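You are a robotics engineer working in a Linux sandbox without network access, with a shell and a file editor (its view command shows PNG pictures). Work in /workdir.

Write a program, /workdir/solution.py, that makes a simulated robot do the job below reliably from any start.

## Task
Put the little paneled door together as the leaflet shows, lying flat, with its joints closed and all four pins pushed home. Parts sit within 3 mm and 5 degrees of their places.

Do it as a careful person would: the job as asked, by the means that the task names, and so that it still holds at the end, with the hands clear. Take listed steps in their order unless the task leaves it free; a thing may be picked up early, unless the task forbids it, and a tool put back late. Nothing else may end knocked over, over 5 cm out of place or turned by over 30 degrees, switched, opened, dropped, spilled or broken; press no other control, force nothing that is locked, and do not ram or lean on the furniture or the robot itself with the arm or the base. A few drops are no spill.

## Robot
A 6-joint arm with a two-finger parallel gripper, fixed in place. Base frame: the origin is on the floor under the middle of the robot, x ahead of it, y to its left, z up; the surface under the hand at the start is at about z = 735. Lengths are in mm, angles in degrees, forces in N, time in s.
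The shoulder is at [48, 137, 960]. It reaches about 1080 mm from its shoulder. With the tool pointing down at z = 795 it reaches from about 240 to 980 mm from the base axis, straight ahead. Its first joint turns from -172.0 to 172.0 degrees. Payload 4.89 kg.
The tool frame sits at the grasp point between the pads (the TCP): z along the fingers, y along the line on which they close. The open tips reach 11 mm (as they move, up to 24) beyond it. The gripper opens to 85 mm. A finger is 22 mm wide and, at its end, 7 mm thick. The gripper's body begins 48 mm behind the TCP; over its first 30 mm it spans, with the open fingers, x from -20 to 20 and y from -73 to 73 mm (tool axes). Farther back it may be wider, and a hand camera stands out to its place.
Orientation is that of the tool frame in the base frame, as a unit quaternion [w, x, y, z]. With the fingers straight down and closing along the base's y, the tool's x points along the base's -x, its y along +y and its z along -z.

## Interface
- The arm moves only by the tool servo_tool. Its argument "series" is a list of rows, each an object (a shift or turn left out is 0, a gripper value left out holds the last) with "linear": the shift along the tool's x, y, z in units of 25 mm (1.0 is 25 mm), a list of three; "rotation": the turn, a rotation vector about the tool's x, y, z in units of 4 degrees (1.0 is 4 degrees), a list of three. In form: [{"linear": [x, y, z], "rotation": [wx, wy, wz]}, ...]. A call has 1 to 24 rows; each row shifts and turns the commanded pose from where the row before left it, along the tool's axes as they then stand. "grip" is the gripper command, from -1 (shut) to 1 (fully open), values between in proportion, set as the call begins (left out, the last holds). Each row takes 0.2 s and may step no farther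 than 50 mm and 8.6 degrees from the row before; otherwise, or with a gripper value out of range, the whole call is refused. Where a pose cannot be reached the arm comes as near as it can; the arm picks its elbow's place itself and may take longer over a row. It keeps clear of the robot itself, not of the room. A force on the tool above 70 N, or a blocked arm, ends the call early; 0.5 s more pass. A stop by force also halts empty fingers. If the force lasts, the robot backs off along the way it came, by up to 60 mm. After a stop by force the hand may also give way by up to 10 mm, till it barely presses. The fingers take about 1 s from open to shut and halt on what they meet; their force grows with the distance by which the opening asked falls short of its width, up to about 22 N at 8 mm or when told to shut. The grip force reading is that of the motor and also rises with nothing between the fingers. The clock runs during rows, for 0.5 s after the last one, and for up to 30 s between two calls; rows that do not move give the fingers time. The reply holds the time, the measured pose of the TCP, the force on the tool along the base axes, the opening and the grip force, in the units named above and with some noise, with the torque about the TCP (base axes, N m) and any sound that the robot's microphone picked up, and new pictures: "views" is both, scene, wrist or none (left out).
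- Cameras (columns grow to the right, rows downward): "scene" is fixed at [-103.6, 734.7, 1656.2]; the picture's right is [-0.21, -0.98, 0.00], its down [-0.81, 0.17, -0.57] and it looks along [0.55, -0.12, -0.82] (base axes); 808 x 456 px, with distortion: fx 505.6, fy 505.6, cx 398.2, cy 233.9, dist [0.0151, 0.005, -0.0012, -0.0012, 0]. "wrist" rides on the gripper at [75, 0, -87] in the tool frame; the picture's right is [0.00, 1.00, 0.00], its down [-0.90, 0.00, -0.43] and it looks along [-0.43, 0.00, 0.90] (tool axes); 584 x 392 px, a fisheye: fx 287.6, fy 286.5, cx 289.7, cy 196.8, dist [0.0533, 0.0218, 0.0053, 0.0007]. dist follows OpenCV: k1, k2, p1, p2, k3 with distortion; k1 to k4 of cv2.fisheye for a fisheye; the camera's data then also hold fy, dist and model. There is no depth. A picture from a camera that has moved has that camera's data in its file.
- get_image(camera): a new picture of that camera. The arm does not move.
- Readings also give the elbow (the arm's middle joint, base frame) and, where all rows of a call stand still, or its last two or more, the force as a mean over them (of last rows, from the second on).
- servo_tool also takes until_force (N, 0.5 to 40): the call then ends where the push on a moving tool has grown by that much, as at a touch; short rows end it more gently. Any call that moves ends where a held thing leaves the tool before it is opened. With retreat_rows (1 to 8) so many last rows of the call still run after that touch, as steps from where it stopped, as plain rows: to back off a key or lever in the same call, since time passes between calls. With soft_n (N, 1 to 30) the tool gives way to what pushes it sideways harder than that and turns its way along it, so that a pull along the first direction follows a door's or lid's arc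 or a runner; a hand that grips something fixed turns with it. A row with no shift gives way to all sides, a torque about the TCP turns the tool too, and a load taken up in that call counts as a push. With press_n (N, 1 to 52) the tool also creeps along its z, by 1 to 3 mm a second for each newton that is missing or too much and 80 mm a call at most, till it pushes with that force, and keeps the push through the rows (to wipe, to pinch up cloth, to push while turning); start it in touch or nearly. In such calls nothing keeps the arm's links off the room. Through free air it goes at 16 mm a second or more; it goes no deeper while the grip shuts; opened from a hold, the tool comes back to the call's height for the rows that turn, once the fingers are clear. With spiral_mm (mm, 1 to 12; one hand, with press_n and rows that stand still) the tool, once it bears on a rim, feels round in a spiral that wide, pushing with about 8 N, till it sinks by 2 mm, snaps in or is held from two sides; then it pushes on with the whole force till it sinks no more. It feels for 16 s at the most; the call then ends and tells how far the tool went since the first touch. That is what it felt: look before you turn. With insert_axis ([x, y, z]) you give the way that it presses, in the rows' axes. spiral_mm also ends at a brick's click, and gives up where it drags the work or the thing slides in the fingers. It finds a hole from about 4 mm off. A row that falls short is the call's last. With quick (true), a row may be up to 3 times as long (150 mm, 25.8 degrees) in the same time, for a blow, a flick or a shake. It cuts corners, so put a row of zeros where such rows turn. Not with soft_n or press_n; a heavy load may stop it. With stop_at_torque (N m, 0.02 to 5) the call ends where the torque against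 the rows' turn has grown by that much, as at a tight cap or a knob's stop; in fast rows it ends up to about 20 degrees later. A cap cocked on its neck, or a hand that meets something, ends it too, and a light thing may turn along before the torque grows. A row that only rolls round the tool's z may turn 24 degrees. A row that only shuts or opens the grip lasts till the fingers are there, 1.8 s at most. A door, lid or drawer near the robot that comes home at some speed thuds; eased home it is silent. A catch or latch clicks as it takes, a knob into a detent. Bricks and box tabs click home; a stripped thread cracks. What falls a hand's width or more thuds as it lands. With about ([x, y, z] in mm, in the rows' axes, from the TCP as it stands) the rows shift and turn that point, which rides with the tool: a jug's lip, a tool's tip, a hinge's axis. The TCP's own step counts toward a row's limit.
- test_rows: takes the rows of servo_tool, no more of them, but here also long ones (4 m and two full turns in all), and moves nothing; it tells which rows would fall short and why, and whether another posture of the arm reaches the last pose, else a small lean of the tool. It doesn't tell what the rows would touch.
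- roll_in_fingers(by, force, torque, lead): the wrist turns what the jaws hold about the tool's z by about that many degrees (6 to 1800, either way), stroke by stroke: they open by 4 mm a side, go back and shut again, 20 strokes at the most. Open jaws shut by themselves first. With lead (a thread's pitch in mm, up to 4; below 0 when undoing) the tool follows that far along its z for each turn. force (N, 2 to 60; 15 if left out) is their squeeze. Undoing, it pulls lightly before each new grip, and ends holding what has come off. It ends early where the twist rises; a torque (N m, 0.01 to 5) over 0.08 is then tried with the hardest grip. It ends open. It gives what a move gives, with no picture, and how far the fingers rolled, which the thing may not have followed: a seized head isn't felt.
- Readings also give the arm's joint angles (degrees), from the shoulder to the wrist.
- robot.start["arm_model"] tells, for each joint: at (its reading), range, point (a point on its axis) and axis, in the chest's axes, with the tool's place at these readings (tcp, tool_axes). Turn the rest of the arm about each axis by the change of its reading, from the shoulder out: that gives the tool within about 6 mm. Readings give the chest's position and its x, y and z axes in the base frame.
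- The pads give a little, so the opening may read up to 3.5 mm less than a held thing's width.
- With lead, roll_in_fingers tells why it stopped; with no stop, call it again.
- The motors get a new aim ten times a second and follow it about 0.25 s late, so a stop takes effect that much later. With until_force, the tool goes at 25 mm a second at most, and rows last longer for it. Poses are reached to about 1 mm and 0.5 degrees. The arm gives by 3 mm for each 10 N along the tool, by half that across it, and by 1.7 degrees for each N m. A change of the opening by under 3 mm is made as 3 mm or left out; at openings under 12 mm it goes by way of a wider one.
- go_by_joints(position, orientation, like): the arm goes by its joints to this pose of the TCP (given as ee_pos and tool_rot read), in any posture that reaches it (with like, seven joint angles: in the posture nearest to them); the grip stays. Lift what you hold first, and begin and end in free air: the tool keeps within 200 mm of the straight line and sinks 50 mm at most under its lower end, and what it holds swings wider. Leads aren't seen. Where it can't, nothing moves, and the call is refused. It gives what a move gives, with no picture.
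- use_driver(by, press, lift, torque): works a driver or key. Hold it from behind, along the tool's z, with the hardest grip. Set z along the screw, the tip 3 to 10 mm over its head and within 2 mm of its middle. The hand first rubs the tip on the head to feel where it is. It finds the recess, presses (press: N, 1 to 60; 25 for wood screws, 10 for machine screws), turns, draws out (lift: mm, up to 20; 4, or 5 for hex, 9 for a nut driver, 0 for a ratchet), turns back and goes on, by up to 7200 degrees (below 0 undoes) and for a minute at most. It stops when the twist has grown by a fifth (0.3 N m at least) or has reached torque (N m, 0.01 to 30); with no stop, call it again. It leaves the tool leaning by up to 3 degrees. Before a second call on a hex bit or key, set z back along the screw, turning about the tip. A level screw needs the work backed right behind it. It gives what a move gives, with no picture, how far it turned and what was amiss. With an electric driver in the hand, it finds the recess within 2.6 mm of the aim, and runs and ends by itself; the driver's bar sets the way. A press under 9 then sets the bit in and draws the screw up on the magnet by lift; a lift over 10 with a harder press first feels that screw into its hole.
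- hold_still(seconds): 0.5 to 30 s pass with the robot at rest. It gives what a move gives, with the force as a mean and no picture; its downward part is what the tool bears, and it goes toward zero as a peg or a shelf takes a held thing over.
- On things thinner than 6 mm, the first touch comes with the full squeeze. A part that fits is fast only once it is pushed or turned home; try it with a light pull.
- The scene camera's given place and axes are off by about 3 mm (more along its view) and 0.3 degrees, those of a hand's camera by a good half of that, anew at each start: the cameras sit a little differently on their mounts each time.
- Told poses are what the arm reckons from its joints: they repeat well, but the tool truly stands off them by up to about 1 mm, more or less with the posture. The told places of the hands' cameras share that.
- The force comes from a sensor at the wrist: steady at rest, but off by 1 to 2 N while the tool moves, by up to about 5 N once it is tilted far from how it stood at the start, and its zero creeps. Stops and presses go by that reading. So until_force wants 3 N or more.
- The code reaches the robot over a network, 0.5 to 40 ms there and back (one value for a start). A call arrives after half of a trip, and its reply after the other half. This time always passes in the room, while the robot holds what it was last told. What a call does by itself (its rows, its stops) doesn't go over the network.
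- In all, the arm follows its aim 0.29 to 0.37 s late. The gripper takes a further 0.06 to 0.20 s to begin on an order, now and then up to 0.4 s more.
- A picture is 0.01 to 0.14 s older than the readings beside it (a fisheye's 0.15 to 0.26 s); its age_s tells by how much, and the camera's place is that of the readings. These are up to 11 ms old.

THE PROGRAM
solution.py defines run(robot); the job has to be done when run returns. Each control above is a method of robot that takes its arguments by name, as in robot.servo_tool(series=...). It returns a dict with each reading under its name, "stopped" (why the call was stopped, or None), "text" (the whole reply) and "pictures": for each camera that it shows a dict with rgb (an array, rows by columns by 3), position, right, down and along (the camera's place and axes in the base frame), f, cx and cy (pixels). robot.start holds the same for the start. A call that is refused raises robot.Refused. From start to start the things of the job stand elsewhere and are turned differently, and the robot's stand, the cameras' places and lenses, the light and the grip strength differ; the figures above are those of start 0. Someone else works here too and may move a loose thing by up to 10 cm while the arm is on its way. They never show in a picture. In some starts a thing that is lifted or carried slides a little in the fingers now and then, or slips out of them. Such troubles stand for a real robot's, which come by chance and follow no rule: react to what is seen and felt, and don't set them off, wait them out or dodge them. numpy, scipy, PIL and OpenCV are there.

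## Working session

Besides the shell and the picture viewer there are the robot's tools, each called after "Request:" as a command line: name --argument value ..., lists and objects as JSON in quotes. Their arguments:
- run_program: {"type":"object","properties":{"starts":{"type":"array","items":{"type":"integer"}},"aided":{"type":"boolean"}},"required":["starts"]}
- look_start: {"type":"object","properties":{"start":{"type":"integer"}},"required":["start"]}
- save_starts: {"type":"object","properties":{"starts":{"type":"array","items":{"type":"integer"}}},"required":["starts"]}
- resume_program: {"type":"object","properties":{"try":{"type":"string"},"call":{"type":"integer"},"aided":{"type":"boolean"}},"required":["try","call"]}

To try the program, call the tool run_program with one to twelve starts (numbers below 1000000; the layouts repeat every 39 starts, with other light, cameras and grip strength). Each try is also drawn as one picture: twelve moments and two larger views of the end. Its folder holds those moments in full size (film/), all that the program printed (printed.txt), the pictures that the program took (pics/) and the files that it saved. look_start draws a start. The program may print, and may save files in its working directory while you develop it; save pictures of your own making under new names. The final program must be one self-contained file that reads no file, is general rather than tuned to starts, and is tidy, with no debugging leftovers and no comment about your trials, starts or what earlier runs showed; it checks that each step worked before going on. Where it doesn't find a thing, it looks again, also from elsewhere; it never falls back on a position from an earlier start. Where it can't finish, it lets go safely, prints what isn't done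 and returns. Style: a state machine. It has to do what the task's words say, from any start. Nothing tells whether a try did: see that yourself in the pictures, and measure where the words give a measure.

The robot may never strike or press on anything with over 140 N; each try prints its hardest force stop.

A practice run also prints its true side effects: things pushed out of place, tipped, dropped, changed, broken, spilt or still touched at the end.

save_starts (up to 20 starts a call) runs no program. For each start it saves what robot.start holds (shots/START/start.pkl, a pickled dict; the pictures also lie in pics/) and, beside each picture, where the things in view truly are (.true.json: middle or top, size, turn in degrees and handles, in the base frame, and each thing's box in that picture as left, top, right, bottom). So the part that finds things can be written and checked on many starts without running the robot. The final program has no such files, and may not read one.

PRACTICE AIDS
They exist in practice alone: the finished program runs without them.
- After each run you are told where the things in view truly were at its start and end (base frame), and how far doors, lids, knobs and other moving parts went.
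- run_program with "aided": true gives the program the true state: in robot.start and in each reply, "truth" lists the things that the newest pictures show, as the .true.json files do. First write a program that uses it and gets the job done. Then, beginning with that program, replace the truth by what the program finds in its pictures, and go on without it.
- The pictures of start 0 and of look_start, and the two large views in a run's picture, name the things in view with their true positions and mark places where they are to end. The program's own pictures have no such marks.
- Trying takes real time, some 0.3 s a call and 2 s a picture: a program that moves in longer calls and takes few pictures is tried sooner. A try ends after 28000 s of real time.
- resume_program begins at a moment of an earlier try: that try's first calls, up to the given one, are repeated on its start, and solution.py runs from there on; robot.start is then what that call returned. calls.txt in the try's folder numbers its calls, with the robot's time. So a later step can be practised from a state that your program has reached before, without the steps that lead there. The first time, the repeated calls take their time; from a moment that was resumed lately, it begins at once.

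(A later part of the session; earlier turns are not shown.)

```bash
cd /workdir; cat src/50*
```

```text
# ----------------------------------------------------------------------------------------------
# What is known of the bench
# ----------------------------------------------------------------------------------------------

BENCH_HEIGHT = 735.0
CLUTTER_HEIGHT = 48.0
UNLIKELY, LIKELY, CERTAIN, PLAIN = 0.35, 0.6, 0.75, 0.86


class Chart:
    """A grid on the bench, onto which the layers of several pictures are laid."""

    def __init__(self, frame, x, y, pitch):
        self.frame, self.pitch = frame, pitch
        self.corner = np.array([x[0], y[0]], float)
        ticks = [np.arange(low, high, pitch) for low, high in (x, y)]
        self.points = frame(np.stack(np.meshgrid(*ticks, [0.0], indexing="ij"), -1)[:, :, 0])

    def cells(self, points):
        """Points as (column, row) of the grid, the way View.read takes them."""
        return ((self.frame.local(points)[..., :2] - self.corner) / self.pitch)[..., ::-1]

    def layers(self, views, names, height, hiding=(), unseen=0.0):
        """The layers at that height; steep and near sights count most, those of hiding things not at all.

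        Spots that no picture shows get the value unseen.
        """
        points = self.points + height * UP
        sums, weights = np.full((len(names), *points.shape[:2]), 1e-3 * unseen), 1e-3
        for view in views:
            clear = view.clear.copy()
            for thing in hiding:
                for solid in thing.kind.bodies:
                    view.paint(clear, thing.pose(solid.points), 0.0, rim=2)
            pixels, sight = view.project(points), view.frame.p - points
            weight = view.read(clear, pixels) * (sight[..., 2] / norm(sight)) ** 2 * 300 / norm(sight)
            sums += [weight * view.read(view.layers[name], pixels) for name in names]
            weights = weights + weight
        return dict(zip(names, (sums / weights).astype(np.float32)))

    def distances(self, free):
        """How far each cell is from the nearest one that is not free."""
        return np.minimum(cv2.distanceTransform(free, cv2.DIST_L2, 5), 500) * self.pitch

    def peaks(self, score, least, apart, count):
        """The cells of the highest scores, best first."""
        score = score.copy()
        for _ in range(count):
            row, column = np.unravel_index(np.argmax(score), score.shape)
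            if score[row, column] < least:
                return
            cv2.circle(score, (int(column), int(row)), int(apart / self.pitch), -1.0, -1)
            yield row, column

    def matches(self, kind, layers, count=6):
        """The level poses at which a kind's shape fits the layers best."""
        span = np.ceil((norm(kind.size[:2]) + 9) / self.pitch) * self.pitch
        ticks = np.arange(-span, span + 0.1, self.pitch)
        grid = np.stack(np.meshgrid(ticks, ticks, [THICKNESS / 2], indexing="ij"), -1)[:, :, 0]
        main = kind.marks[0][0]
        badges = [mark for mark in kind.marks if mark[0] in ("brass", "walnut")]
        yaws = np.arange(0, kind.symmetry if badges else min(kind.symmetry, 180), 4.0)
        best, best_yaw = np.full(self.points.shape[:2], -1.0, np.float32), 0.0
        for yaw in yaws:
            distance = Thing(kind, flat(0, 0, 0, yaw)).distance(grid)
            inside, outside = distance < -1, (distance > 3) & (distance < 9)
            score = cv2.filter2D(layers[main], -1, inside / inside.sum() - outside / outside.sum())
            for name, points in badges:
                kernel = np.zeros(inside.shape)
                cells = np.rint((points @ about_z(yaw).T + span)[:, :2] / self.pitch).astype(int)
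                np.add.at(kernel, tuple(cells.T), 0.5 / len(cells))
                score += cv2.filter2D(layers[name], -1, kernel) - 0.3
            best, best_yaw = np.maximum(best, score), np.where(score > best, yaw, best_yaw)
        return [Pose(self.points[cell], about_z(self.frame.yaw + best_yaw[cell]))
                for cell in self.peaks(best, 0.2, 16, count)]


def fitted(thing, views, others, spans=(7, 4, 2.5, 2.5), doubt=5.0):
    """Refines a guessed thing; gives its likeness and the thing."""
    refine(thing, views, others, spans, doubt)
    return likeness(thing, views, others) or 0.0, thing


def credible(score, thing):
    """Whether a close look has borne a thing out; a dark pin in a shadow shows less of its outline."""
    return (score or 0.0) >= (LIKELY if thing.kind is PIN else CERTAIN)


def best_of(scored):
    return max(scored, key=lambda pair: pair[0], default=(0.0, None))


def ranked(scored, least):
    return sorted((pair for pair in scored if pair[0] >= least), key=lambda pair: -pair[0])


def pin_pose(head, axis):
    """A pin from the middle of its head and the direction from its tip to its head."""
    turn = np.cross(UP, axis)
    return Pose(head - PIN_HEAD * axis, rotation(unit(turn) * np.degrees(np.arctan2(norm(turn), axis[2]))))


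class Bench:
    """The things on the bench, kept up to date from the pictures.

    home is the door's frame when its hinge stile lies against the batten.
    """

    def __init__(self):
        self.things = []
        self.mount = self.home = self.chart = self.leaflet = self.room = self.clutter = None

    def all(self, *kinds):
        return [thing for thing in self.things if thing.kind in kinds]

    def one(self, kind):
        return self.all(kind)[0]

    def besides(self, *things):
        return [thing for thing in self.things if thing not in things]

    def obstacles(self, *ignoring):
        return self.besides(*ignoring) + [self.leaflet] * (self.leaflet is not None)

    def loose(self):
        return [thing for thing in self.things if thing.kind not in (BATTEN, HOLDER) and not self.joined(thing)]

    def joined(self, thing):
        """Whether a thing is in the door, or partly in."""
        if thing.kind is PIN:
            return thing.socket is not None and thing.socket[0].kind is not HOLDER
        if thing.kind is HINGE_STILE:
            return thing.slot is not None or any(map(self.part_in, SLOTS))
        door = self.frame_of(KNOB_SLOT)
        return any(slot.lined_up(door, thing) and slot.error(door, thing)[1] < slot.run_up - 16 for slot in SLOTS)

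    def loose_pins(self):
        return [pin for pin in self.all(PIN) if not self.joined(pin)]

    def fallen(self):
        """The flat parts that do not lie flat on the bench."""
        return [thing for thing in self.things if thing.freedom is PERCHED or thing.upended]

    def doubtful(self):
        """What the last pictures hardly bore out; flat things are excused while a missing one may lie on them."""
        excused = any(kind is not PIN for kind in self.missing())
        return [thing for thing in self.besides(*self.all(BATTEN))
                if not thing.slot and (thing.likeness or 0) < PLAIN and (thing.kind is PIN or not excused)]

    def forget(self, *things):
        """Drops things from what is known, together with those that they hold; gives all of them."""
        gone = list(things)
        if any(thing.kind is HINGE_STILE for thing in gone):
            gone += [thing for thing in self.besides(*gone) if thing.slot]
        gone += [thing for thing in self.besides(*gone) if thing.socket and thing.socket[0] in gone]
        self.things = self.besides(*gone)
        return gone

    def missing(self):
        return [kind for kind, count in STOCK.items() for _ in range(count - len(self.all(kind, UPENDED.get(kind))))]

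    def frame_of(self, slot):
        """The frame that a slot is given in."""
        return next((stile.pose for stile in self.all(HINGE_STILE) if slot is not HINGE_SLOT), self.home)

    def part_in(self, slot):
        return next((thing for thing in self.things if thing.slot is slot), None)

    def pin_in(self, socket):
        return next((thing for thing in self.things if thing.socket == socket), None)

    def in_lane(self, slot, part):
        """The things, other than the door and the part, that are in the way into a slot."""
        frame = self.frame_of(slot)
        return [thing for thing in self.besides(part, *self.all(BATTEN)) if not self.joined(thing)
                and slot.lane.distance(frame.local(thing.bulk)).min() < (5 if thing.kind is PIN else 0)]

    def overtravel(self):
        """How far beyond its place a part is pushed, so that the batten is sure to stop the door."""
        return 3.5 + np.clip(-self.home.local(self.one(HINGE_STILE).pose.p)[1], 0.0, 30.0)

    def clutter_gap(self, points, radii):
        if self.clutter is None:
            return np.inf
        cells = np.clip(self.chart.cells(points), 0, np.subtract(self.clutter.shape[::-1], 1))
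        return (np.maximum(View.read(self.clutter, cells) - 1, points[:, 2] - BENCH_HEIGHT - CLUTTER_HEIGHT) - radii).min()

    def adopt(self, base):
        """Sets the work place by the batten, whose front faces the robot's base."""
        pose = self.one(BATTEN).pose
        self.home = pose * flat(0, 0, 0, 0 if pose.local(base)[1] < 0 else 180) * BATTEN_PLACE.inverse()
        self.one(BATTEN).pose = self.home * BATTEN_PLACE
        self.chart = Chart(self.home, (-450, 450), (-390, 230), 2.0)

    def update(self, views):
        """Fits the known things to new pictures; drops and returns those that are no longer there."""
        gone = []
        closed = self.part_in(KNOB_SLOT) is not None
        for thing in sorted(self.besides(*self.all(BATTEN)), key=lambda thing: list(STOCK).index(thing.kind.part)):
            if thing.socket:
                self.seat(thing, thing.socket)
            if closed and thing.slot in RAIL_SLOTS + PANEL_SLOTS:
                thing.pose = thing.slot.poses(self.frame_of(thing.slot))[0]
            elif not self.follow(thing, views):
                gone.append(thing)
        gone = self.forget(*gone)
        self.note_slots()
        return gone

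    def follow(self, thing, views):
        """Fits one thing anew where the pictures show it well; False if they show that it is gone."""
        others, before = self.besides(thing), thing.pose
        views = [view for view in views if view.looks_down_on(thing.middle)]
        thing.likeness = likeness(thing, views, others)
        if thing.likeness is None:
            return True
        score = fitted(thing, views, others, doubt=0.5 if thing.slot else 1.5)[0]
        if score >= max(LIKELY, thing.likeness - 0.1):
            thing.likeness = score
            if thing.kind is END_RAIL and thing.slot is None:
                self.orient(thing, views)
        else:
            thing.pose = before
        return max(score, thing.likeness) >= UNLIKELY

    def note_slots(self):
        """Marks the flat parts that sit in their places, and unmarks those that have left them."""
        if self.home is None or not self.all(HINGE_STILE):
            return
        for slot in [HINGE_SLOT] + SLOTS:
            frame, part = self.frame_of(slot), self.part_in(slot)
            if part and not slot.seats(frame, part, slack=1.5):
                part.slot = None
            for thing in self.all(slot.kind):
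                if thing.slot is None and slot.seats(frame, thing):
                    thing.slot = slot

    @staticmethod
    def seat(pin, socket):
        """Stands a pin in a hole, at the height that it has."""
        x, y, z = socket[0].mouth(socket[1])
        pin.pose, pin.socket, pin.freedom = flat(x, y, max(pin.pose.p[2], z - PIN_SHANK)), socket, SOCKETED

    def support(self, pin):
        """Works out whether a pin stands on its head, on its tip or in a hole."""
        if pin.pose.tilt > 160:
            pin.pose, pin.freedom = Pose([*pin.middle[:2], BENCH_HEIGHT + PIN_LENGTH], rotation([180, 0, 0])), STANDING
        elif pin.freedom is UPRIGHT:
            for owner in self.all(HINGE_STILE, KNOB_STILE, HOLDER):
                for index in range(len(owner.kind.holes)):
                    if norm((owner.mouth(index) - pin.pose.p)[:2]) < 5:
                        return self.seat(pin, (owner, index))
            if abs(pin.pose.p[2] - BENCH_HEIGHT) < 2.5:
                pin.pose, pin.freedom = flat(*pin.pose.p[:2], BENCH_HEIGHT), STANDING

    def orient(self, rail, views):
        rail.groove_evidence += groove_evidence(rail, views, self.besides(rail))
        if rail.groove_evidence < 0:
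            rail.pose, rail.groove_evidence = rail.pose * flat(0, 0, 0, 180), -rail.groove_evidence

    def search(self, views, least, kinds=tuple(STOCK)[:-1]):
        """Takes up the missing flat things that have that likeness, looking first at their places in the door."""
        for kind, guesses in itertools.product(kinds, (self.joined_parts, self.level_parts)):
            for score, thing in ranked(guesses(kind, views), least) if kind in self.missing() else ():
                self.admit(score, thing)
        for rail in self.all(END_RAIL):
            if rail.slot is None and rail.groove_evidence == 0:
                self.orient(rail, views)

    def has_room_for(self, thing):
        """Whether such a thing is still missing, and would be no deeper inside another one than a tenon is."""
        return thing.kind.part in self.missing() and not any(
            other.distance(thing.middle) < (5 if other.kind is thing.kind else -4) or thing.distance(other.middle) < -4
            for other in self.obstacles())

    def admit(self, score, thing):
        if self.has_room_for(thing):
            self.things.append(thing)
            thing.likeness = score
            self.note_slots()

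    def joined_parts(self, kind, views):
        places = [BATTEN_PLACE] * (kind is BATTEN) + [slot.pose for slot in SLOTS if slot.kind is kind]
        return [fitted(Thing(kind, stile.pose * place), views, self.things)
                for stile in self.all(HINGE_STILE) for place in places]

    def shapes(self, kind, views, height, unseen):
        """The level poses at which the pictures show a kind's shape at that height, outside the known things."""
        layers = self.chart.layers(views, list({name for name, _ in kind.marks}), height, self.obstacles(), unseen)
        turns = (0, 180) if kind.part is KNOB_STILE else (0,)
        return [pose * flat(0, 0, 0, turn) for pose in self.chart.matches(kind, layers) for turn in turns]

    def level_parts(self, kind, views):
        return [fitted(Thing(kind, pose), views, self.things)
                for pose in self.shapes(kind, views, min(kind.size[2], THICKNESS), 0.0)]

    def perched_parts(self, kind, views):
        """Guesses at a part that rests on other things, aslant or flat."""
        slants = [Pose([0, 0, 23], rotation(turn)) for turn in ([22, 0, 0], [-22, 0, 0], [0, 16, 0], [0, -16, 0])]
        rests = {33: slants + [flat(0, 0, 18)], 48: [flat(0, 0, 33), flat(0, 0, 41)]}
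        return [self.fit_part(kind, pose * rest * flat(0, 0, -THICKNESS / 2), views)
                for height in rests for pose in self.shapes(kind, views, height, 0.5) for rest in rests[height]]

    def upended_parts(self, kind, views):
        """Guesses at a part that stands on its edge, or leans from there."""
        return [self.fit_part(UPENDED[kind], pose * Pose([0, 0, 22], rotation([roll, 0, 0])) * flat(0, 0, -20), views)
                for pose in (self.shapes(UPENDED[kind], views, 36, 0.5) if kind in UPENDED else ()) for roll in (0, 22, -22)]

    def fit_part(self, kind, pose, views):
        """Fits a flat part freely, and lays it on the bench if that is where it comes out."""
        score, part = fitted(Thing(kind, pose, PERCHED), views, self.things, (12, 9, 6, 4, 2.5, 2.5), 12.0)
        if part.pose.tilt < 3 and part.pose.p[2] < BENCH_HEIGHT + 3:
            return fitted(Thing(kind, flat(*part.pose.p[:2], BENCH_HEIGHT, part.pose.yaw)), views, self.things)
        return score * (part.bulk[:, 2].min() > BENCH_HEIGHT - 5), part

    def guesses(self, kind, views, least):
        """Things of a kind that the pictures seem to show and that are not yet known, as (likeness, thing), best first."""
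        ways = (self.joined_parts, self.level_parts, self.perched_parts, self.upended_parts)
        found = self.pins(views) if kind is PIN else [guess for way in ways for guess in way(kind, views)]
        distinct = []
        for score, thing in ranked(found, least):
            if all(norm(thing.middle - other.middle) > 8 for _, other in distinct):
                distinct.append((score, thing))
        return distinct[:8]

    def pins(self, views):
        heights = (7.0, 17.0, 27.0, 37.0, 47.0)
        radius = norm(lattice(18, 18, (0, 0), self.chart.pitch)).reshape(19, 19)
        disc, around = radius < 6.5, (radius > 12) & (radius < 18)
        scores = [cv2.filter2D(self.chart.layers(views, ["walnut"], height, self.all(PIN))["walnut"], -1,
                               disc / disc.sum() - around / around.sum()) for height in heights]
        level = np.argmax(scores, 0)
        knobs = [thing.middle[:2] for thing in self.all(KNOB_STILE)]
        guesses = []
        for cell in self.chart.peaks(np.max(scores, 0), 0.3, 12, 16):
            head = self.chart.points[cell] + heights[level[cell]] * UP
            if all(norm(head[:2] - knob) > 22 for knob in knobs):
                guesses.append(self.fit_pin(head, views))
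        return guesses

    def fit_pin(self, head, views):
        """The best account of a pin whose head is seen near that point: upright, leaning, lying or on its head."""
        eyes = [view.frame.p - head for view in views if view.sample("walnut", head[None])[1][0]]
        sight = sum(eye / norm(eye) ** 3 for eye in eyes) + 1e-9 * UP

        def guess(axis, height):
            return pin_pose(head + sight * (BENCH_HEIGHT + height - head[2]) / sight[2], axis)

        def walnut(pose):
            samples = [view.sample("walnut", pose(lattice(0, 0, (2, 32), 3))) for view in views]
            return sum(values[seen].sum() for values, seen in samples)

        poses = [guess(UP, height) for height in {PIN_HEAD, max(PIN_HEAD, head[2] - BENCH_HEIGHT)}]
        score, pin = best_of(fitted(Thing(PIN, pose, UPRIGHT), views, self.things) for pose in poses)
        options = [(score * (pin.pose.p[2] > BENCH_HEIGHT - 4), pin)]
        for tilt in np.radians([40, 80, 178]) if options[0][0] < 0.9 else ():
            axes = [about_z(yaw) @ [np.sin(tilt), 0, np.cos(tilt)] for yaw in range(0, 360, 15)]
            pose = max((guess(axis, max(7.0, 2.5 + PIN_HEAD * axis[2])) for axis in axes), key=walnut)
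            score, pin = fitted(Thing(PIN, pose, LEANING), views, self.things, (6, 5, 4, 3, 2.5, 2.5))
            if pin.pose.tilt > 15:
                options.append((score - 0.08, pin))
        score, pin = best_of(options)
        self.support(pin)
        return score, pin

    def find_leaflet(self, views):
        """Finds the leaflet's bottom edge behind the batten, and then where the white ends on it."""
        def white(points):
            samples = [view.sample("white", points) for view in views]
            return sum((values - 0.4) * seen for values, seen in samples) / (0.5 + sum(seen for _, seen in samples))

        poses = [self.chart.frame * flat(0, y, 0, yaw) for y in range(50, 150, 3) for yaw in range(-10, 11)]
        above, before = (white(np.array([pose(lattice(120, (y, y), (z, z), 8)) for pose in poses]))
                         for y, z in ((2, 5.5), (-4, 0)))
        pose = poses[np.argmax((above - before).mean(1))]
        strip = lattice(450, (3, 3), (8, 8), 4)
        middle = strip[np.argmax(np.convolve(white(pose(strip)), np.ones(105), "same"))]
        score, leaflet = fitted(Thing(LEAFLET, pose * flat(middle[0], 0)), views, self.things)
        if score >= LIKELY:
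            self.leaflet = leaflet

    def map_room(self, views):
        """Charts how far each spot is from the edge of the job's mat and from other people's things."""
        layers = self.chart.layers(views, ["mat"], 0.0, self.things)
        square = np.ones((5, 5), np.uint8)
        green = cv2.morphologyEx((layers["mat"] > 0.5).astype(np.uint8), cv2.MORPH_OPEN, square)
        mat = cv2.fillConvexPoly(np.zeros_like(green), cv2.convexHull(cv2.findNonZero(green)), 1)
        foreign = self.chart.layers(views, ["foreign"], 12.0, self.obstacles())["foreign"] > 0.6
        foreign[:, :np.argmax(mat.mean(0) > 0.3) + 6] = False
        foreign = cv2.morphologyEx(foreign.astype(np.uint8), cv2.MORPH_OPEN, square)
        self.room, self.clutter = self.chart.distances(mat * (1 - foreign)), self.chart.distances(1 - foreign)
```

```bash
cd /workdir; cat src/60*; cat devtail.py; cat tr.sh
```

```text
# ----------------------------------------------------------------------------------------------
# Planning
# ----------------------------------------------------------------------------------------------

CARRY_HEIGHT = 56.0
HOVER = 90.0
TIPPING_ANGLE = 42.0
LEANS = (0, 8, -8, 16, -16, 24, -24, 32, -32)
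WIDTHS = {END_RAIL: 40, MIDDLE_RAIL: 40, HINGE_STILE: 40, PANEL: 60, KNOB_STILE: 22, HOLDER: 76, PIN: 14}
WIDTHS.update(dict.fromkeys(UPENDED.values(), THICKNESS))


@functools.lru_cache(maxsize=None)
def hand_spheres(opening, width):
    """Centres and radii of spheres that cover the hand, and the room that it closes through."""
    half, tip = opening / 2, tip_reach(opening)
    finger = np.vstack([lattice(11, (width / 2, half + 7.5), (tip - 38, tip), 5.6),
                        lattice(8, (half + 12.5, half + 12.5), (tip - 42, tip - 3), 5.6)])
    finger = np.vstack([np.c_[finger, np.zeros(len(finger))], [0, half + 15, tip - 52, 15], [0, half + 8, -55, 22]])
    body = [[0, 0, z, 43] for z in (-95, -140, -190)] + [[78, 0, -93, 25], [-48, 0, -95, 30]]
    spheres = np.vstack([finger, finger * [1, -1, 1, 1], body])
    return spheres[:, :3], spheres[:, 3]


def pinch(point, yaw, lean, width, floor):
    """The hand that has a point between its pads, with their lowest corner at the height floor."""
    sine, cosine, room = np.sin(np.radians(lean)), np.cos(np.radians(lean)), point[2] - floor
    from_side = min(11.0, 0.5 * room / (abs(sine) + 1e-9))
    from_tip = (room - from_side * abs(sine)) / cosine
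    return Hand(point, yaw, lean).placing([np.sign(sine) * (11 - from_side), 0, tip_reach(width) - from_tip], point)


def setting(held, yaw, point, tilt=0.0):
    """The hand that sets a thing, held at that pose in the tool's frame, on a point: upright unless tilted."""
    x, _, z = held.axes[:, 2]
    return Hand(point, yaw, wrap(np.degrees(np.arctan2(-x, -z)) + tilt)).placing(held.p, point)


def fingertip_height(hand, opening):
    return hand([[x, 0, tip_reach(opening)] for x in (-11, 11)])[:, 2].min()


class Target:
    """A pose to put a thing at; for a pin, socket is the hole that is there."""

    def __init__(self, pose, cost=0.0, socket=None):
        self.pose, self.cost, self.socket = pose, cost, socket

    @classmethod
    def hole(cls, owner, index):
        return cls(Pose(owner.mouth(index) - PIN_SHANK * UP, owner.pose.axes), socket=(owner, index))


class Grasp:
    """A way to take a thing.

    held is the thing's pose in the tool's frame, release the hand that puts it down at the
    target, and blockers are the things that must be moved first.  In a rough grasp the thing
    may turn as the fingers close.
    """

    def __init__(self, thing, hand, width, spare, cost, rough=False):
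        self.thing, self.hand, self.width, self.rough = thing, hand, width, rough
        self.opening, self.cost = min(width + spare, FULL_OPENING), cost + (20 - spare) / 2
        self.stance, self.held = thing.stance, hand.inverse() * thing.pose
        self.release = self.target = None
        self.blockers = []

    def releases(self, target):
        """The hands that bring the thing to a target.

        They lean an upended part until it falls on its back, and let a pin go early if the fingers are in the way.
        """
        pose = target.pose
        if self.thing.kind is not PIN:
            hand = setting(self.held, self.hand.turn + pose.yaw - self.stance.yaw, pose.p)
            if self.thing.upended:
                edge, cant = [0, THICKNESS / 2, 0], -TIPPING_ANGLE * np.cos(np.radians(hand.turn - pose.yaw))
                hand = Hand(hand.p, hand.turn, hand.lean, cant).placing(self.held(edge), pose(edge))
            return [hand]
        if self.rough:
            return [self.hand.carried(self.stance, flat(*pose([0, 0, PIN_HEAD]), pose.yaw))] * bool(pose.tilt > 15)
        surface = pose.p[2] + PIN_SHANK if target.socket else BENCH_HEIGHT
        ways = [(0, -pose.tilt), (180, pose.tilt)] if pose.tilt > 15 else [(turn, 0) for turn in range(0, 360, 30)]
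        hands = [setting(self.held, pose.yaw + turn, pose.p, tilt) for turn, tilt in ways]
        early = [max(0.0, surface + 1.5 - fingertip_height(hand, self.width)) for hand in hands]
        return [hand.shifted(by * UP) for hand, by in zip(hands, early) if by < PIN_SHANK - 8 and abs(hand.lean) < 66]


class Planner:
    """Chooses grasps, places and routes that the arm reaches without touching anything."""

    def __init__(self, bench, kinematics):
        self.bench, self.kinematics = bench, kinematics

    def gaps(self, hands, opening, width=None, ignoring=(), load=None):
        """The least gap of the hands, and of the points of a load, to each thing near them.

        The key None stands for the bench and for other people's things.
        """
        centres, radii = hand_spheres(round(opening), round(opening if width is None else width))
        if load is not None:
            centres, radii = np.vstack([centres, load]), np.r_[radii, np.zeros(len(load))]
        points = np.vstack([np.vstack([hand(centres), self.kinematics.wrist_points(hand)]) for hand in hands])
        radii = np.tile(np.r_[radii, 58, 58, 58], len(hands))
        lows = points[:, 2] - radii
        gaps = {None: min(lows[radii > 0].min() - BENCH_HEIGHT - 8, self.bench.clutter_gap(points, radii))}
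        for thing in self.bench.obstacles(*ignoring):
            near = (lows < thing.bulk[:, 2].max() + 25) & (norm(points - thing.middle) - radii < norm(thing.kind.size) + 25)
            if near.any():
                gaps[thing] = (thing.distance(points[near]) - radii[near]).min() - self.margin(thing)
        return gaps

    @staticmethod
    def margin(thing):
        return {PIN: 3.0, LEAFLET: 8.0}.get(thing.kind, 1.0)

    def works_at(self, hand):
        """Whether the arm reaches a hand, and the ways to it from above."""
        return all(map(self.kinematics.reaches, (hand, hand.backed(HOVER), hand.shifted(CARRY_HEIGHT * UP))))

    def strain(self, hand):
        stretch, roll = self.kinematics.solve(hand)
        return 0.2 * abs(hand.lean) + 0.02 * abs(roll) + 100 * max(0.0, stretch - 0.96)

    def judge(self, hand, opening, width, ignoring):
        """The cost of working at a hand, and what is in the way there."""
        approach = [hand.backed(back) for back in (0, 14, 35, HOVER)] + [hand.shifted(CARRY_HEIGHT * UP)]
        gaps = self.gaps(approach, opening, width, ignoring)
        cost = self.strain(hand) + sum(np.clip(7 - gap, 0, 7) ** 2 / 6 for gap in gaps.values())
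        return cost, [thing for thing, gap in gaps.items() if gap < 0]

    @staticmethod
    def holds(thing):
        """The ways to hold a thing, wherever it is."""
        kind, pose, width, stance = thing.kind, thing.pose, WIDTHS[thing.kind], thing.stance
        if kind is PIN and pose.tilt > 15:
            floors = {max(BENCH_HEIGHT + 2, round(thing.middle[2] - sink)) for sink in (8, 4.5)}
            ways = [(pose([0, 0, PIN_HEAD + 1]), turn, lean, floor, floor - min(floors))
                    for turn in ((0, 180) if thing.freedom is LEANING else range(0, 360, 30))
                    for lean in range(-64, 65, 8) for floor in floors]
        elif kind is PIN:
            ways = [(thing.middle, turn, lean, pose.p[2] + PIN_SHANK + 1.8 - sink * abs(lean), 0.5 * sink * abs(lean))
                    for turn in range(0, 360, 15) for lean in LEANS for sink in {0, 0.2 * (abs(lean) > 10)}]
        elif kind is KNOB_STILE:
            knob, slant = pose([0, 0, 36]), stance.local(stance.p + pose.axes[:, 2])
            ways = [(knob, turn, lean, knob[2] - 10 + 10 * norm(slant[:2]), 60 * abs(slant @ about_z(turn)[:, 1]))
                    for turn in range(0, 360, 15) for lean in LEANS]
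        else:
            middle, floor = (33, 26) if thing.upended else (THICKNESS / 2, 3)
            beside_knob = 25 * (kind.part is KNOB_STILE)
            ways = [(pose([x, 0, middle]), turn, lean, pose([x, 0, floor])[2], 0.25 * abs(x))
                    for x in (0, 10, -10, 20, -20, 30, -30) for turn in (0, 180) for lean in LEANS if abs(x) >= beside_knob]
        return [Grasp(thing, pinch(point, stance.yaw + turn, lean, width, floor), width, spare, cost)
                for point, turn, lean, floor, cost in ways for spare in (20, 10)]

    def rough_holds(self, pin):
        """Ways to take a fallen pin that cannot be taken squarely: from beside the door, or from far off."""
        grasps, ways = [], [(aside, 0) for aside in (0, 4, -4, 7.5, -7.5)] + [(0, lean) for lean in (16, 32, -32)]
        for turn, (aside, lean) in itertools.product(range(0, 360, 15), ways):
            frame = flat(*pin.middle, self.bench.home.yaw + turn) * flat(aside, 0)
            x, y, _ = frame.local(pin.bulk).T
            low, high = y[abs(x) < 13].min(), y[abs(x) < 13].max()
            hand = pinch(frame([0, (low + high) / 2, 0]), frame.yaw, lean, high - low, max(BENCH_HEIGHT + 2, frame.p[2] - 5))
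            grasps.append(Grasp(pin, hand, high - low, 8, 130 + abs(aside), rough=True))
        return grasps

    def grasps(self, thing, fixed=()):
        """The grasps within reach that only loose parts may be in the way of, best first."""
        movable = set(self.bench.loose()) - set(fixed)
        grasps = []
        for grasp in self.holds(thing) + (self.rough_holds(thing) if thing.freedom is LEANING else []):
            if self.works_at(grasp.hand):
                cost, grasp.blockers = self.judge(grasp.hand, grasp.opening, grasp.width, [thing])
                grasp.cost += cost + 60 * len(grasp.blockers)
                if movable.issuperset(grasp.blockers):
                    grasps.append(grasp)
        return sorted(grasps, key=lambda grasp: grasp.cost)

    def transfer(self, thing, targets, fixed=()):
        """The best grasp that also puts the thing at one of the targets, or None."""
        best, least = None, np.inf
        for grasp in self.grasps(thing, fixed) if targets else ():
            if grasp.cost + min(target.cost for target in targets) >= least:
                break
            cost = self.aim(grasp, targets, fixed, least - grasp.cost)
            if cost is not None:
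                best, least = grasp, grasp.cost + cost
        return best

    def aim(self, grasp, targets, fixed, limit=np.inf):
        """Gives a grasp its best target and release; returns their cost, or None if none is under the limit."""
        movable, best = set(self.bench.loose()) - set(fixed), None
        options = [(target.cost + self.strain(release), release, target) for target in targets
                   for release in grasp.releases(target) if self.kinematics.reaches(release)]
        for least, release, target in sorted(options, key=lambda option: option[0])[:12]:
            if least < limit and self.works_at(release):
                cost, in_way = self.judge(release, grasp.opening, grasp.width, [grasp.thing] + grasp.blockers)
                cost += target.cost + 60 * len(in_way)
                if movable.issuperset(in_way) and cost < limit:
                    best, limit = (release, target, grasp.blockers + in_way), cost
        if best is None:
            return None
        grasp.release, grasp.target, grasp.blockers = best
        return limit

    def free_room(self, things, slots=()):
        """A chart of how far each spot is from the things, the slots' lanes and the mat's edge."""
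        bench, chart = self.bench, self.bench.chart
        free = np.ones(chart.points.shape[:2], np.uint8)
        outlines = [thing.pose(solid.points) for thing in things for solid in thing.kind.solids]
        for outline in outlines + [bench.home(slot.lane.points) for slot in slots]:
            cv2.fillConvexPoly(free, cv2.convexHull(np.rint(chart.cells(outline)).astype(np.int32)), 0)
        return np.minimum(chart.distances(free), bench.room)

    def spots(self, thing, footprint, yaws, near, slots=SLOTS):
        """Level targets for a footprint on free mat beside the slots' lanes, if possible within near of the base."""
        chart, room = self.bench.chart, self.free_room(self.bench.obstacles(thing), slots)
        spots = chart.points[room > thing.kind.size[1] + 6][::23]
        spots = spots[chart.frame.local(spots)[:, 1] < 0]
        way = 0.01 * norm(spots - thing.pose.p) + 0.5 * np.clip(norm(spots[:, :2] - self.kinematics.base[:2]) - near, 0, None)
        targets = []
        for yaw in yaws:
            gap = View.read(room, chart.cells(spots[:, None] + footprint @ about_z(yaw).T)).min(1, initial=40.0)
            cost = np.clip(30 - gap, 0, None) ** 2 / 15 + way
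            targets += [Target(flat(*spots[i], yaw), cost[i]) for i in np.argsort(cost)[:12:4] if gap[i] > 6]
        return targets

    def parking(self, thing):
        """Targets out of the way: for a pin the holder's holes, or else free mat.

        An end rail is laid across the arm, so that the wrist can take it from either end, and an
        upended part gets room to be tipped over.
        """
        bench = self.bench
        if thing.kind is PIN:
            holes = [Target.hole(holder, index) for holder in bench.all(HOLDER) for index in range(len(HOLDER.holes))]
            return [hole for hole in holes if not bench.pin_in(hole.socket)] + [
                Target(spot.pose, spot.cost + 25) for spot in self.spots(thing, ring(0, 0, 0, 20), [0], 760)]
        length, width, _ = thing.kind.size
        if thing.upended:
            return self.spots(thing, face(length, (-15, 55), 0), np.arange(0, 360, 15), 800, slots=())
        footprint = np.vstack([face(length, width, 0), face(10, width + 16 * (thing.kind is not KNOB_STILE), 0)])
        yaws = [yaw for yaw in bench.home.yaw + np.arange(0, 360, 15) if thing.kind is not END_RAIL
                or abs(wrap(yaw - self.kinematics.bearing(bench.home.p), 180)) > 40]
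        return self.spots(thing, footprint, yaws, 840)

    def layings(self, pin):
        """Targets at which a fallen pin lies so that it can be stood up from there."""
        targets, parking = [], self.parking(pin)
        footprint = np.vstack([ring(20, 0, 0, 24), face((20, 60), 15, 0)])
        spots = self.spots(pin, footprint, self.kinematics.bearing(pin.pose.p) + np.arange(120, 241, 20), 800)
        for spot in sorted(spots, key=lambda spot: spot.cost):
            pose = spot.pose * Pose([0, 0, 3], rotation([0, 80, 0]))
            grasp = len(targets) < 5 and self.transfer(Thing(PIN, pose, LEANING), parking, self.bench.things)
            if grasp:
                targets.append(Target(pose, spot.cost + grasp.cost))
        return targets

    def shove(self, thing, way, distance, opening):
        """The hand whose fingertips just touch a flat part in order to push it, and what is in the way."""
        tips = hand_spheres(round(opening), round(opening))
        tips = tips[0][tips[1] == 0]
        best = (np.inf, None, [])
        for turn, lean in itertools.product((0, 180), LEANS):
            hand = pinch(thing.middle, heading(way) + turn, lean, opening, BENCH_HEIGHT + 3)
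            backs = np.arange(thing.kind.size[0] + 40, 0, -0.25)
            touching = thing.distance(hand(tips)[None, hand(tips)[:, 2] < BENCH_HEIGHT + 45] - backs[:, None, None] * way)
            hand = hand.shifted(-backs[np.argmax(touching.min(1) < 0)] * way)
            stops = [hand.shifted(along * way) for along in np.linspace(-8, distance, 4)]
            if all(map(self.works_at, stops)):
                costs, in_way = zip(*(self.judge(stop, opening, opening, [thing]) for stop in stops))
                in_way = list(dict.fromkeys(sum(in_way, [])))
                if set(self.bench.loose()).issuperset(in_way):
                    best = min(best, (max(costs) + 60 * len(in_way), hand, in_way), key=lambda option: option[0])
        return best[1:]

    def pressing(self, point):
        """The hand whose shut fingertips just touch a point from above."""
        hands = [Hand(point, self.bench.home.yaw + turn, lean).placing([10 * np.sign(lean), 0, tip_reach(0)], point)
                 for turn in range(0, 360, 30) for lean in LEANS]
        judged = [(self.judge(hand.shifted(6 * UP), 0, 0, []), hand) for hand in hands if self.works_at(hand)]
        free = [(cost, hand) for (cost, in_way), hand in judged if not in_way]
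        if not free:
            raise Setback("a pin cannot be reached")
        return min(free, key=lambda option: option[0])[1]

    def route(self, start, goal, grasp=None):
        """Waypoints from one raised hand to another that keep clear of the leaflet, with a grasp's load or none."""
        frame, height, goal = self.bench.chart.frame, max(start.p[2], goal.p[2]), self.kinematics.unwound(goal)
        hand = (grasp.width, None, [grasp.thing], grasp.held(grasp.thing.kind.bulk)) if grasp else (FULL_OPENING,)

        def drawn_in(stop, sideways):
            x, y, _ = frame.local(stop.p)
            p = frame([np.clip(x, -sideways, sideways), min(y, -150), 0])
            return Hand([p[0], p[1], height], stop.turn, stop.lean)

        def pulled(stop, distance, share):
            p = stop.p + distance * unit((self.kinematics.base - stop.p) * [1, 1, 0])
            return Hand([p[0], p[1], height], start.turn + share * (goal.turn - start.turn),
                        start.lean + share * (goal.lean - start.lean))

        def gap(stops):
            stops = [start] + [self.kinematics.unwound(stop) for stop in stops]
            hands = [between for a, b in zip(stops, stops[1:]) for between in line(a, b, 25)]
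            if not all(map(self.kinematics.reaches, hands[:-1])):
                return -np.inf
            return min(self.gaps(hands, *hand).values())

        routes = self.detours(start, goal, grasp) if grasp else []
        routes += [[goal], [start.at_height(height), goal.at_height(height), goal],
                   [drawn_in(start, 400), goal], [drawn_in(goal, 400), goal],
                   [drawn_in(start, 400), drawn_in(goal, 400), goal],
                   [drawn_in(start, 400), drawn_in(start, 0), drawn_in(goal, 0), drawn_in(goal, 400), goal]]
        routes += [[pulled(start, distance, share), pulled(goal, distance, 1 - share), goal]
                   for distance in (90, 180, 280) for share in (0.05, 0.3)]
        enough = min(6.0, *self.gaps([start, goal], *hand).values()) - 0.5
        return next((stops for stops in routes if gap(stops) >= enough), None) or max(routes, key=gap)

    def detours(self, start, goal, grasp, count=1500):
        """The routes by two stops that keep a load the most over free mat, and above all off standing pins."""
        kind, chart, others = grasp.thing.kind, self.bench.chart, self.bench.obstacles(grasp.thing)
        pins = [thing for thing in others if thing.freedom is STANDING and kind is not PIN]
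        carried = start * grasp.held
        footprint = (ring(*carried.p, 18, 8) if kind is PIN else carried(face(*kind.size[:2], 0, 20))) - start.p
        ends = np.array([[*hand.p[:2], hand.turn, hand.lean] for hand in (start, goal)])
        random = np.random.default_rng(0)
        shares = np.sort(random.uniform(-0.4, 1.4, (count, 2, 2)).clip(0, 1), 1).repeat(2, 2)
        stops = np.tile(ends[[0, 0, 0, 1]], (count, 1, 1))
        stops[:, 1:3] += shares * (ends[1] - ends[0])
        stops[:, 1:3, :2] += random.normal(0, 1, (count, 2, 2)) * random.uniform(0, 130, (count, 1, 1))
        legs = np.diff(stops, axis=1)
        passed = stops[:, :3, None] + np.linspace(0.05, 0.95, 10)[:, None] * legs[:, :, None]
        spots = ((passed[..., 0] + 1j * passed[..., 1])[..., None]
                 + np.exp(1j * np.radians(passed[..., 2:3] - start.turn)) * (footprint[:, 0] + 1j * footprint[:, 1]))
        cells = chart.cells(np.stack([spots.real, spots.imag, 0 * spots.real], -1))
        free, from_pins = (View.read(self.free_room(things), cells) for things in (others, pins))
        risk = 0.08 + ramp(free.min(-1), 14, 2) + 2 * (free < 2).mean(-1) + 3 * ramp(from_pins.min(-1), 20, 8)
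        cost = (np.maximum(norm(legs[..., :2]) / 25, norm(legs[..., 2:]) / 7) * risk.mean(-1)).sum(1)
        height = max(start.p[2], goal.p[2])
        return [[Hand([x, y, height], turn, lean) for x, y, turn, lean in stops[i, 1:3]] + [goal]
                for i in np.argsort(cost)[:12]]

    def vantage(self, point, merit):
        """The hand for a close picture of a point whose camera has the greatest merit(eye)."""
        hands = [Hand(point, yaw, lean).backed(distance) for yaw in range(0, 360, 20)
                 for lean in (-20, 0, 20, 35) for distance in (125, 170, 240)]
        hands = [hand for hand in hands if self.kinematics.reaches(hand)]
        hands.sort(key=lambda hand: 0.01 * self.strain(hand) - merit(hand(CAMERA_PLACE) - point))
        things = [thing for thing in self.bench.obstacles() if thing.distance(point) > 8]
        for hand in hands:
            if (min(self.gaps([hand], FULL_OPENING).values()) > 12
                    and all(thing.entry(hand(CAMERA_PLACE), point[None])[0] > 1 for thing in things)):
                return hand
        raise NoVantage("there is no place to look from")


# ---- DEV ONLY ----
import pickle as _pickle, time as _time, traceback as _tb
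_NAMES={'hinge stile':(HINGE_STILE,0),'knob stile':(KNOB_STILE,0),'drilled end rail':(END_RAIL,-90),'double-grooved rail':(MIDDLE_RAIL,-90),'raised panel':(PANEL,-90),'walnut pin':(PIN,0),'pin holder':(HOLDER,0)}
class _Rec:
    def __init__(s,robot):
        s.r=robot;s.start=robot.start;s.Refused=robot.Refused;s.n=0;s.truth=[];s.t=0;s.snapfile='snaps.pkl'
        s.f=open('replies.pkl','wb');_pickle.dump(s.strip(robot.start),s.f)
    @staticmethod
    def strip(rep):
        rep=dict(rep);rep['pictures']={k:{a:b for a,b in v.items() if a!='rgb'} for k,v in (rep.get('pictures') or {}).items()};return rep
    def __getattr__(s,name):
        def call(**kw):
            s.n+=1;rep=getattr(s.r,name)(**kw);_pickle.dump((name,kw,s.strip(rep)),s.f);s.f.flush()
            if rep.get('pictures'): s.truth=rep.get('truth') or []
            s.t=rep.get('time_s',s.t);return rep
        return call
def _trace(J,R,out):
    B,W=J.bench,J.worker
    def log(*a): print(f'{R.n:3d} {R.t:4.0f}s',*a,file=out,flush=True)
    J.log=log
    def desc(t):
        if B.home is None: return t.kind.name
        p=B.home.local(t.pose.p);s=f'{t.kind.name}({p[0]:.1f},{p[1]:.1f}'+(f',z{p[2]:.1f},t{t.pose.tilt:.0f})' if t.kind is PIN else f',{wrap(t.pose.yaw-B.home.yaw):.1f}d'+(f',PERCHED z{p[2]:.0f} t{t.pose.tilt:.0f})' if t.freedom is PERCHED else ')'))
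        s+=f' L{t.likeness:.2f}' if t.likeness is not None else ' L-'
        c=[(norm(np.array(x['centre'][:2])-t.pose.p[:2]),x) for x in R.truth if _NAMES.get(x['name'],(0,))[0] is t.kind and 'yaw' in x]
        if c and min(c,key=lambda q:q[0])[0]<120:
            x=min(c,key=lambda q:q[0])[1];e=(t.pose.p-np.array(x['centre']))@B.home.axes
            s+=f' err[{e[0]:.1f},{e[1]:.1f}'+(f',z{t.pose.p[2]-x["foot_top_z"][0]:.1f}]' if t.kind is PIN else f',{wrap(t.pose.yaw-x["yaw"]-_NAMES[x["name"]][1],t.kind.symmetry):.1f}d]')
        return s+(' SET' if t.slot else '')
    J.desc=desc
    def wrapf(o,name,pre=None,post=None):
        f=getattr(o,name)
        def g(*a,**k):
            if pre: pre(*a,**k)
            r=f(*a,**k)
            if post: post(r,*a,**k)
            return r
        setattr(o,name,g)
    gd=lambda g:f'{desc(g.thing)} turn{wrap(g.hand.turn-B.home.yaw):.0f} lean{g.hand.lean} op{g.opening} cost{g.cost:.0f}'
    for n in ('carry','slide','plug'):
        wrapf(W,n,lambda g,*a,n=n:log(n.upper(),gd(g),'-> (%.0f,%.0f)'%tuple(B.home.local(g.target.pose.p)[:2])))
    wrapf(W,'push',lambda t,h,way,d,op:log('PUSH',desc(t),f'lean{h.lean} d{d:.1f} op{op}'))
    wrapf(W,'press',lambda p:log('PRESS',desc(p)))
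    wrapf(J,'examine',lambda p:log('EXAMINE',desc(p)),lambda r,p:log(f'  examined {r[0]:.2f}',desc(r[1])))
    wrapf(W,'look',None,lambda r,h,*w:log('  look',*map(desc,w)))
    wrapf(B,'update',None,lambda r,*a:r and log('  GONE',*map(desc,r)))
    def loaded(r,owner):
        g=W.grasp;h0=W.h0;d=h0.inverse()*J.arm.pose.inverse()*g.thing.pose
        t=[x for x in R.truth if x['name']=='walnut pin' and norm(np.array(x['centre'])-g.thing.middle)<40]
        log(f'  load L1.0>1.0 step',np.round(d.p,1),np.round(rotation_vector(d.axes),1),'true',[(x['foot_top_z'][0]-round((J.arm.pose*h0).p[2]),x.get('tilt'),np.round((J.arm.pose*h0).local(x['centre'])[:2],1)) for x in t])
    wrapf(W,'measure_pin',lambda o:setattr(W,'h0',W.grasp.held),loaded)
    def moved(r,*goals,**k):
        if k.get('guard') or not r:
            A=J.arm;log('    move',('ok' if r else 'STOP '+str(A.reply['stopped'])[:40]),'miss',np.round((A.pose.p-goals[-1].p)@(B.home.axes if B.home else np.eye(3)),1),'F',np.round(A.force@(B.home.axes if B.home else np.eye(3)),0),f'op{A.opening:.1f}')
    wrapf(J.arm,'move',None,moved)
    wrapf(J.arm,'grip',None,lambda r,o:o==0 and log(f'    grip {J.arm.opening:.1f} {J.arm.reply["gripper_force"]:.0f}N'))
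    snaps=open(getattr(R,'snapfile','snaps.pkl'),'wb')
    def snap(r):
        if B.leaflet is None: return
        ts=B.things;sl=[HINGE_SLOT]+SLOTS
        _pickle.dump((R.n,B.mount,J.arm.pads.p[1],[(t.kind.name,t.pose.p,t.pose.axes,t.freedom,sl.index(t.slot) if t.slot in sl else bool(t.slot) and 99 or None,(ts.index(t.socket[0]),t.socket[1]) if t.socket and t.socket[0] in ts else None) for t in ts],
            (B.home.p,B.home.axes),(B.leaflet.pose.p,B.leaflet.pose.axes),W.grasp and W.grasp.thing in ts and (ts.index(W.grasp.thing),W.grasp.held.p,W.grasp.held.axes)),snaps);snaps.flush()
    wrapf(W,'view',None,snap)
    def surveyed(r):
        log('SURVEY mount',np.round(B.mount,2),'pads',np.round(J.arm.pads.p[1],2))
        for t in B.things: log('     ',desc(t),f'g{t.groove_evidence:.1f}' if t.kind is END_RAIL else '')
    wrapf(J,'survey',None,surveyed);J.handlers[State.SURVEY]=J.survey
    wrapf(W,'come_clear',lambda *a:log('SETBACK',_tb.format_exc().strip().split('\n')[-1].replace('<run_path>.Setback: ',''),'@',[l.strip().split(' in ')[-1] for l in _tb.format_exc().split('\n') if 'File' in l and not l.endswith(' in g')][-4:]))
def run(robot):
    R=_Rec(robot);J=Job(R);J.PATIENCE=6
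    _trace(J,R,open('trace.txt','w'));t0=_time.process_time()
    J.run();J.log('END cpu %.0f'%(_time.process_time()-t0))
#!/bin/bash
# brief of a trace: actions, setbacks, odd loads
for r in "$@"; do echo "== $r"; python3 - $r <<'P'
import sys,re
out=[]
for l in open(f'/workdir/runs/{sys.argv[1]}/trace.txt'):
    n=l.split()[0];b=l[10:].strip()
    m=re.match(r'(CARRY|SLIDE|PUSH|PLUG|PRESS|EXAMINE) (\w{3})',b)
    if m:
        lean=re.search(r'lean(-?\d+)',b);out.append(m[1][:2].lower()+':'+m[2]+(f'/{lean[1]}' if lean and lean[1]!='0' else ''))
    elif b.startswith(('GONE','SETBACK','END','DROP','examined')): out.append(f'\n[{n} {b.replace("<run_path>.","").replace("a move was stopped: stopped in","").replace("; the commanded pose is now the measured one","")[:150]}]\n')
    elif b.startswith('load'):
        v=[float(x) for x in re.findall(r'-?\d+\.\d*',b.split('true')[0])]
        if v[1]<.7 or max(map(abs,v[2:5]))>2.8 or max(map(abs,v[5:8]))>4: out.append(f'\n[{n} {b[:150]}]\n')
    elif b.startswith('move STOP'):
        v=[float(x) for x in re.findall(r'-?\d+\.\d*',b.split('miss')[1])]
        if max(map(abs,v[:3]))>7.5: out.append(f'[{n} stop {v[:3]}]')
print(' '.join(out).replace('\n \n','\n'))
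P
done
```

```bash
cd /workdir; for r in runs/027_*; do echo == $r; grep -A2 PRESS $r/trace.txt | grep -v '^--' | grep move | cut -c1-170; done
```

```text
== runs/027_start40
123  257s     move STOP stopped in row 8: the force on the tool  miss [ 0.3 -0.2  6.3] F [-0. -0.  1.] op0.0
143  293s     move STOP stopped in row 8: the force on the tool  miss [-0.1  0.6  6.4] F [-0.  0.  2.] op0.0
371  734s     move STOP stopped in row 8: the force on the tool  miss [-0.4  0.2  6.4] F [-0. -0.  2.] op0.0
392  773s     move STOP stopped in row 8: the force on the tool  miss [0.2 0.2 6.4] F [ 0. -1.  2.] op0.0
== runs/027_start41
206  416s     move STOP stopped in row 8: the force on the tool  miss [0.  0.3 5.5] F [-0. -1.  1.] op0.0
226  450s     move STOP stopped in row 8: the force on the tool  miss [0.4 0.2 5.5] F [-0. -1.  2.] op0.0
333  641s     move STOP stopped in row 8: the force on the tool  miss [0.7 0.1 5.7] F [ 0. -1.  2.] op0.0
356  682s     move STOP stopped in row 8: the force on the tool  miss [0.3 0.3 5.7] F [-0. -1.  1.] op0.0
== runs/027_start45
145  294s     move STOP stopped in row 8: the force on the tool  miss [ 0.2 -0.5  6.4] F [1. 0. 1.] op0.0
167  333s     move STOP stopped in row 8: the force on the tool  miss [ 0.3 -0.1  6.5] F [0. 0. 1.] op0.0
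285  548s     move STOP stopped in row 8: the force on the tool  miss [-0.1  0.   6.5] F [0. 0. 2.] op0.0
306  587s     move STOP stopped in row 8: the force on the tool  miss [0.3 0.7 6.5] F [1. 0. 1.] op0.0
== runs/027_start46
121  238s     move STOP stopped in row 8: the force on the tool  miss [-0.2  0.3  6.4] F [ 0. -0.  1.] op0.0
141  272s     move STOP stopped in row 8: the force on the tool  miss [ 0.1 -0.4  6.3] F [0. 0. 2.] op0.0
247  463s     move STOP stopped in row 8: the force on the tool  miss [0.2 0.2 6.4] F [ 0. -0.  1.] op0.0
267  498s     move STOP stopped in row 8: the force on the tool  miss [0.3 0.2 6.3] F [0. 0. 1.] op0.0
== runs/027_start49
149  300s     move STOP stopped in row 8: the force on the tool  miss [0.  0.4 6.3] F [1. 1. 1.] op0.0
171  337s     move ok miss [-0.1  0.   6. ] F [ 2. -2. 11.] op0.0
291  556s     move STOP stopped in row 8: the force on the tool  miss [-0.2  0.3  6.3] F [2. 0. 1.] op0.0
312  595s     move STOP stopped in row 8: the force on the tool  miss [ 0.2 -0.7  6.4] F [2. 1. 1.] op0.0
== runs/027_start50
138  276s     move STOP stopped in row 8: the force on the tool  miss [0.3 0.2 6.4] F [0. 0. 1.] op0.0
159  311s     move ok miss [-0.1 -0.2  6.2] F [ 1. -3. 12.] op0.0
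311  593s     move STOP stopped in row 8: the force on the tool  miss [-0.1 -0.1  6.2] F [0. 1. 2.] op0.0
332  632s     move STOP stopped in row 8: the force on the tool  miss [-0.5 -0.2  6.5] F [0. 1. 1.] op0.0
== runs/027_start54
119  247s     move STOP stopped in row 8: the force on the tool  miss [ 0.3 -0.1  6.5] F [-0. -0.  1.] op0.0
139  284s     move ok miss [-0.2  0.   6.1] F [ 0. -3. 11.] op0.0
246  478s     move STOP stopped in row 8: the force on the tool  miss [-0.2 -0.2  6.3] F [ 0. -0.  0.] op0.0
269  518s     move STOP stopped in row 8: the force on the tool  miss [-0.1  0.   6.4] F [-0. -0.  0.] op0.0
== runs/027_start60
190  429s     move STOP stopped in row 8: the force on the tool  miss [-0.   0.4  5.6] F [-1.  0.  2.] op0.0
212  469s     move STOP stopped in row 8: the force on the tool  miss [-0.   0.1  5.5] F [-1.  1.  1.] op0.0
340  714s     move STOP stopped in row 8: the force on the tool  miss [0.4 0.1 5.6] F [-2.  2.  2.] op0.0
385  813s     move STOP stopped in row 8: the force on the tool  miss [-0.1 -0.3  5.6] F [-0.  2.  2.] op0.0
== runs/027_start70
133  259s     move STOP stopped in row 8: the force on the tool  miss [0.3 0.7 6.7] F [ 0. -0.  0.] op0.0
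155  294s     move STOP stopped in row 8: the force on the tool  miss [-0.2  0.2  6.6] F [ 0. -1.  2.] op0.0
265  488s     move STOP stopped in row 8: the force on the tool  miss [ 0.2 -0.2  6.3] F [ 0. -0.  1.] op0.0
287  526s     move STOP stopped in row 8: the force on the tool  miss [0.1 0.5 6.4] F [ 0. -0.  1.] op0.0
== runs/027_start74
146  295s     move STOP stopped in row 8: the force on the tool  miss [0.1 0.3 5.6] F [0. 0. 1.] op0.0
166  331s     move STOP stopped in row 8: the force on the tool  miss [-0.2 -0.   5.7] F [-0. -0.  0.] op0.0
286  543s     move STOP stopped in row 8: the force on the tool  miss [-0.1  0.6  5.6] F [1. 0. 0.] op0.0
309  582s     move STOP stopped in row 8: the force on the tool  miss [-0.1 -0.6  5.7] F [0. 1. 1.] op0.0
```

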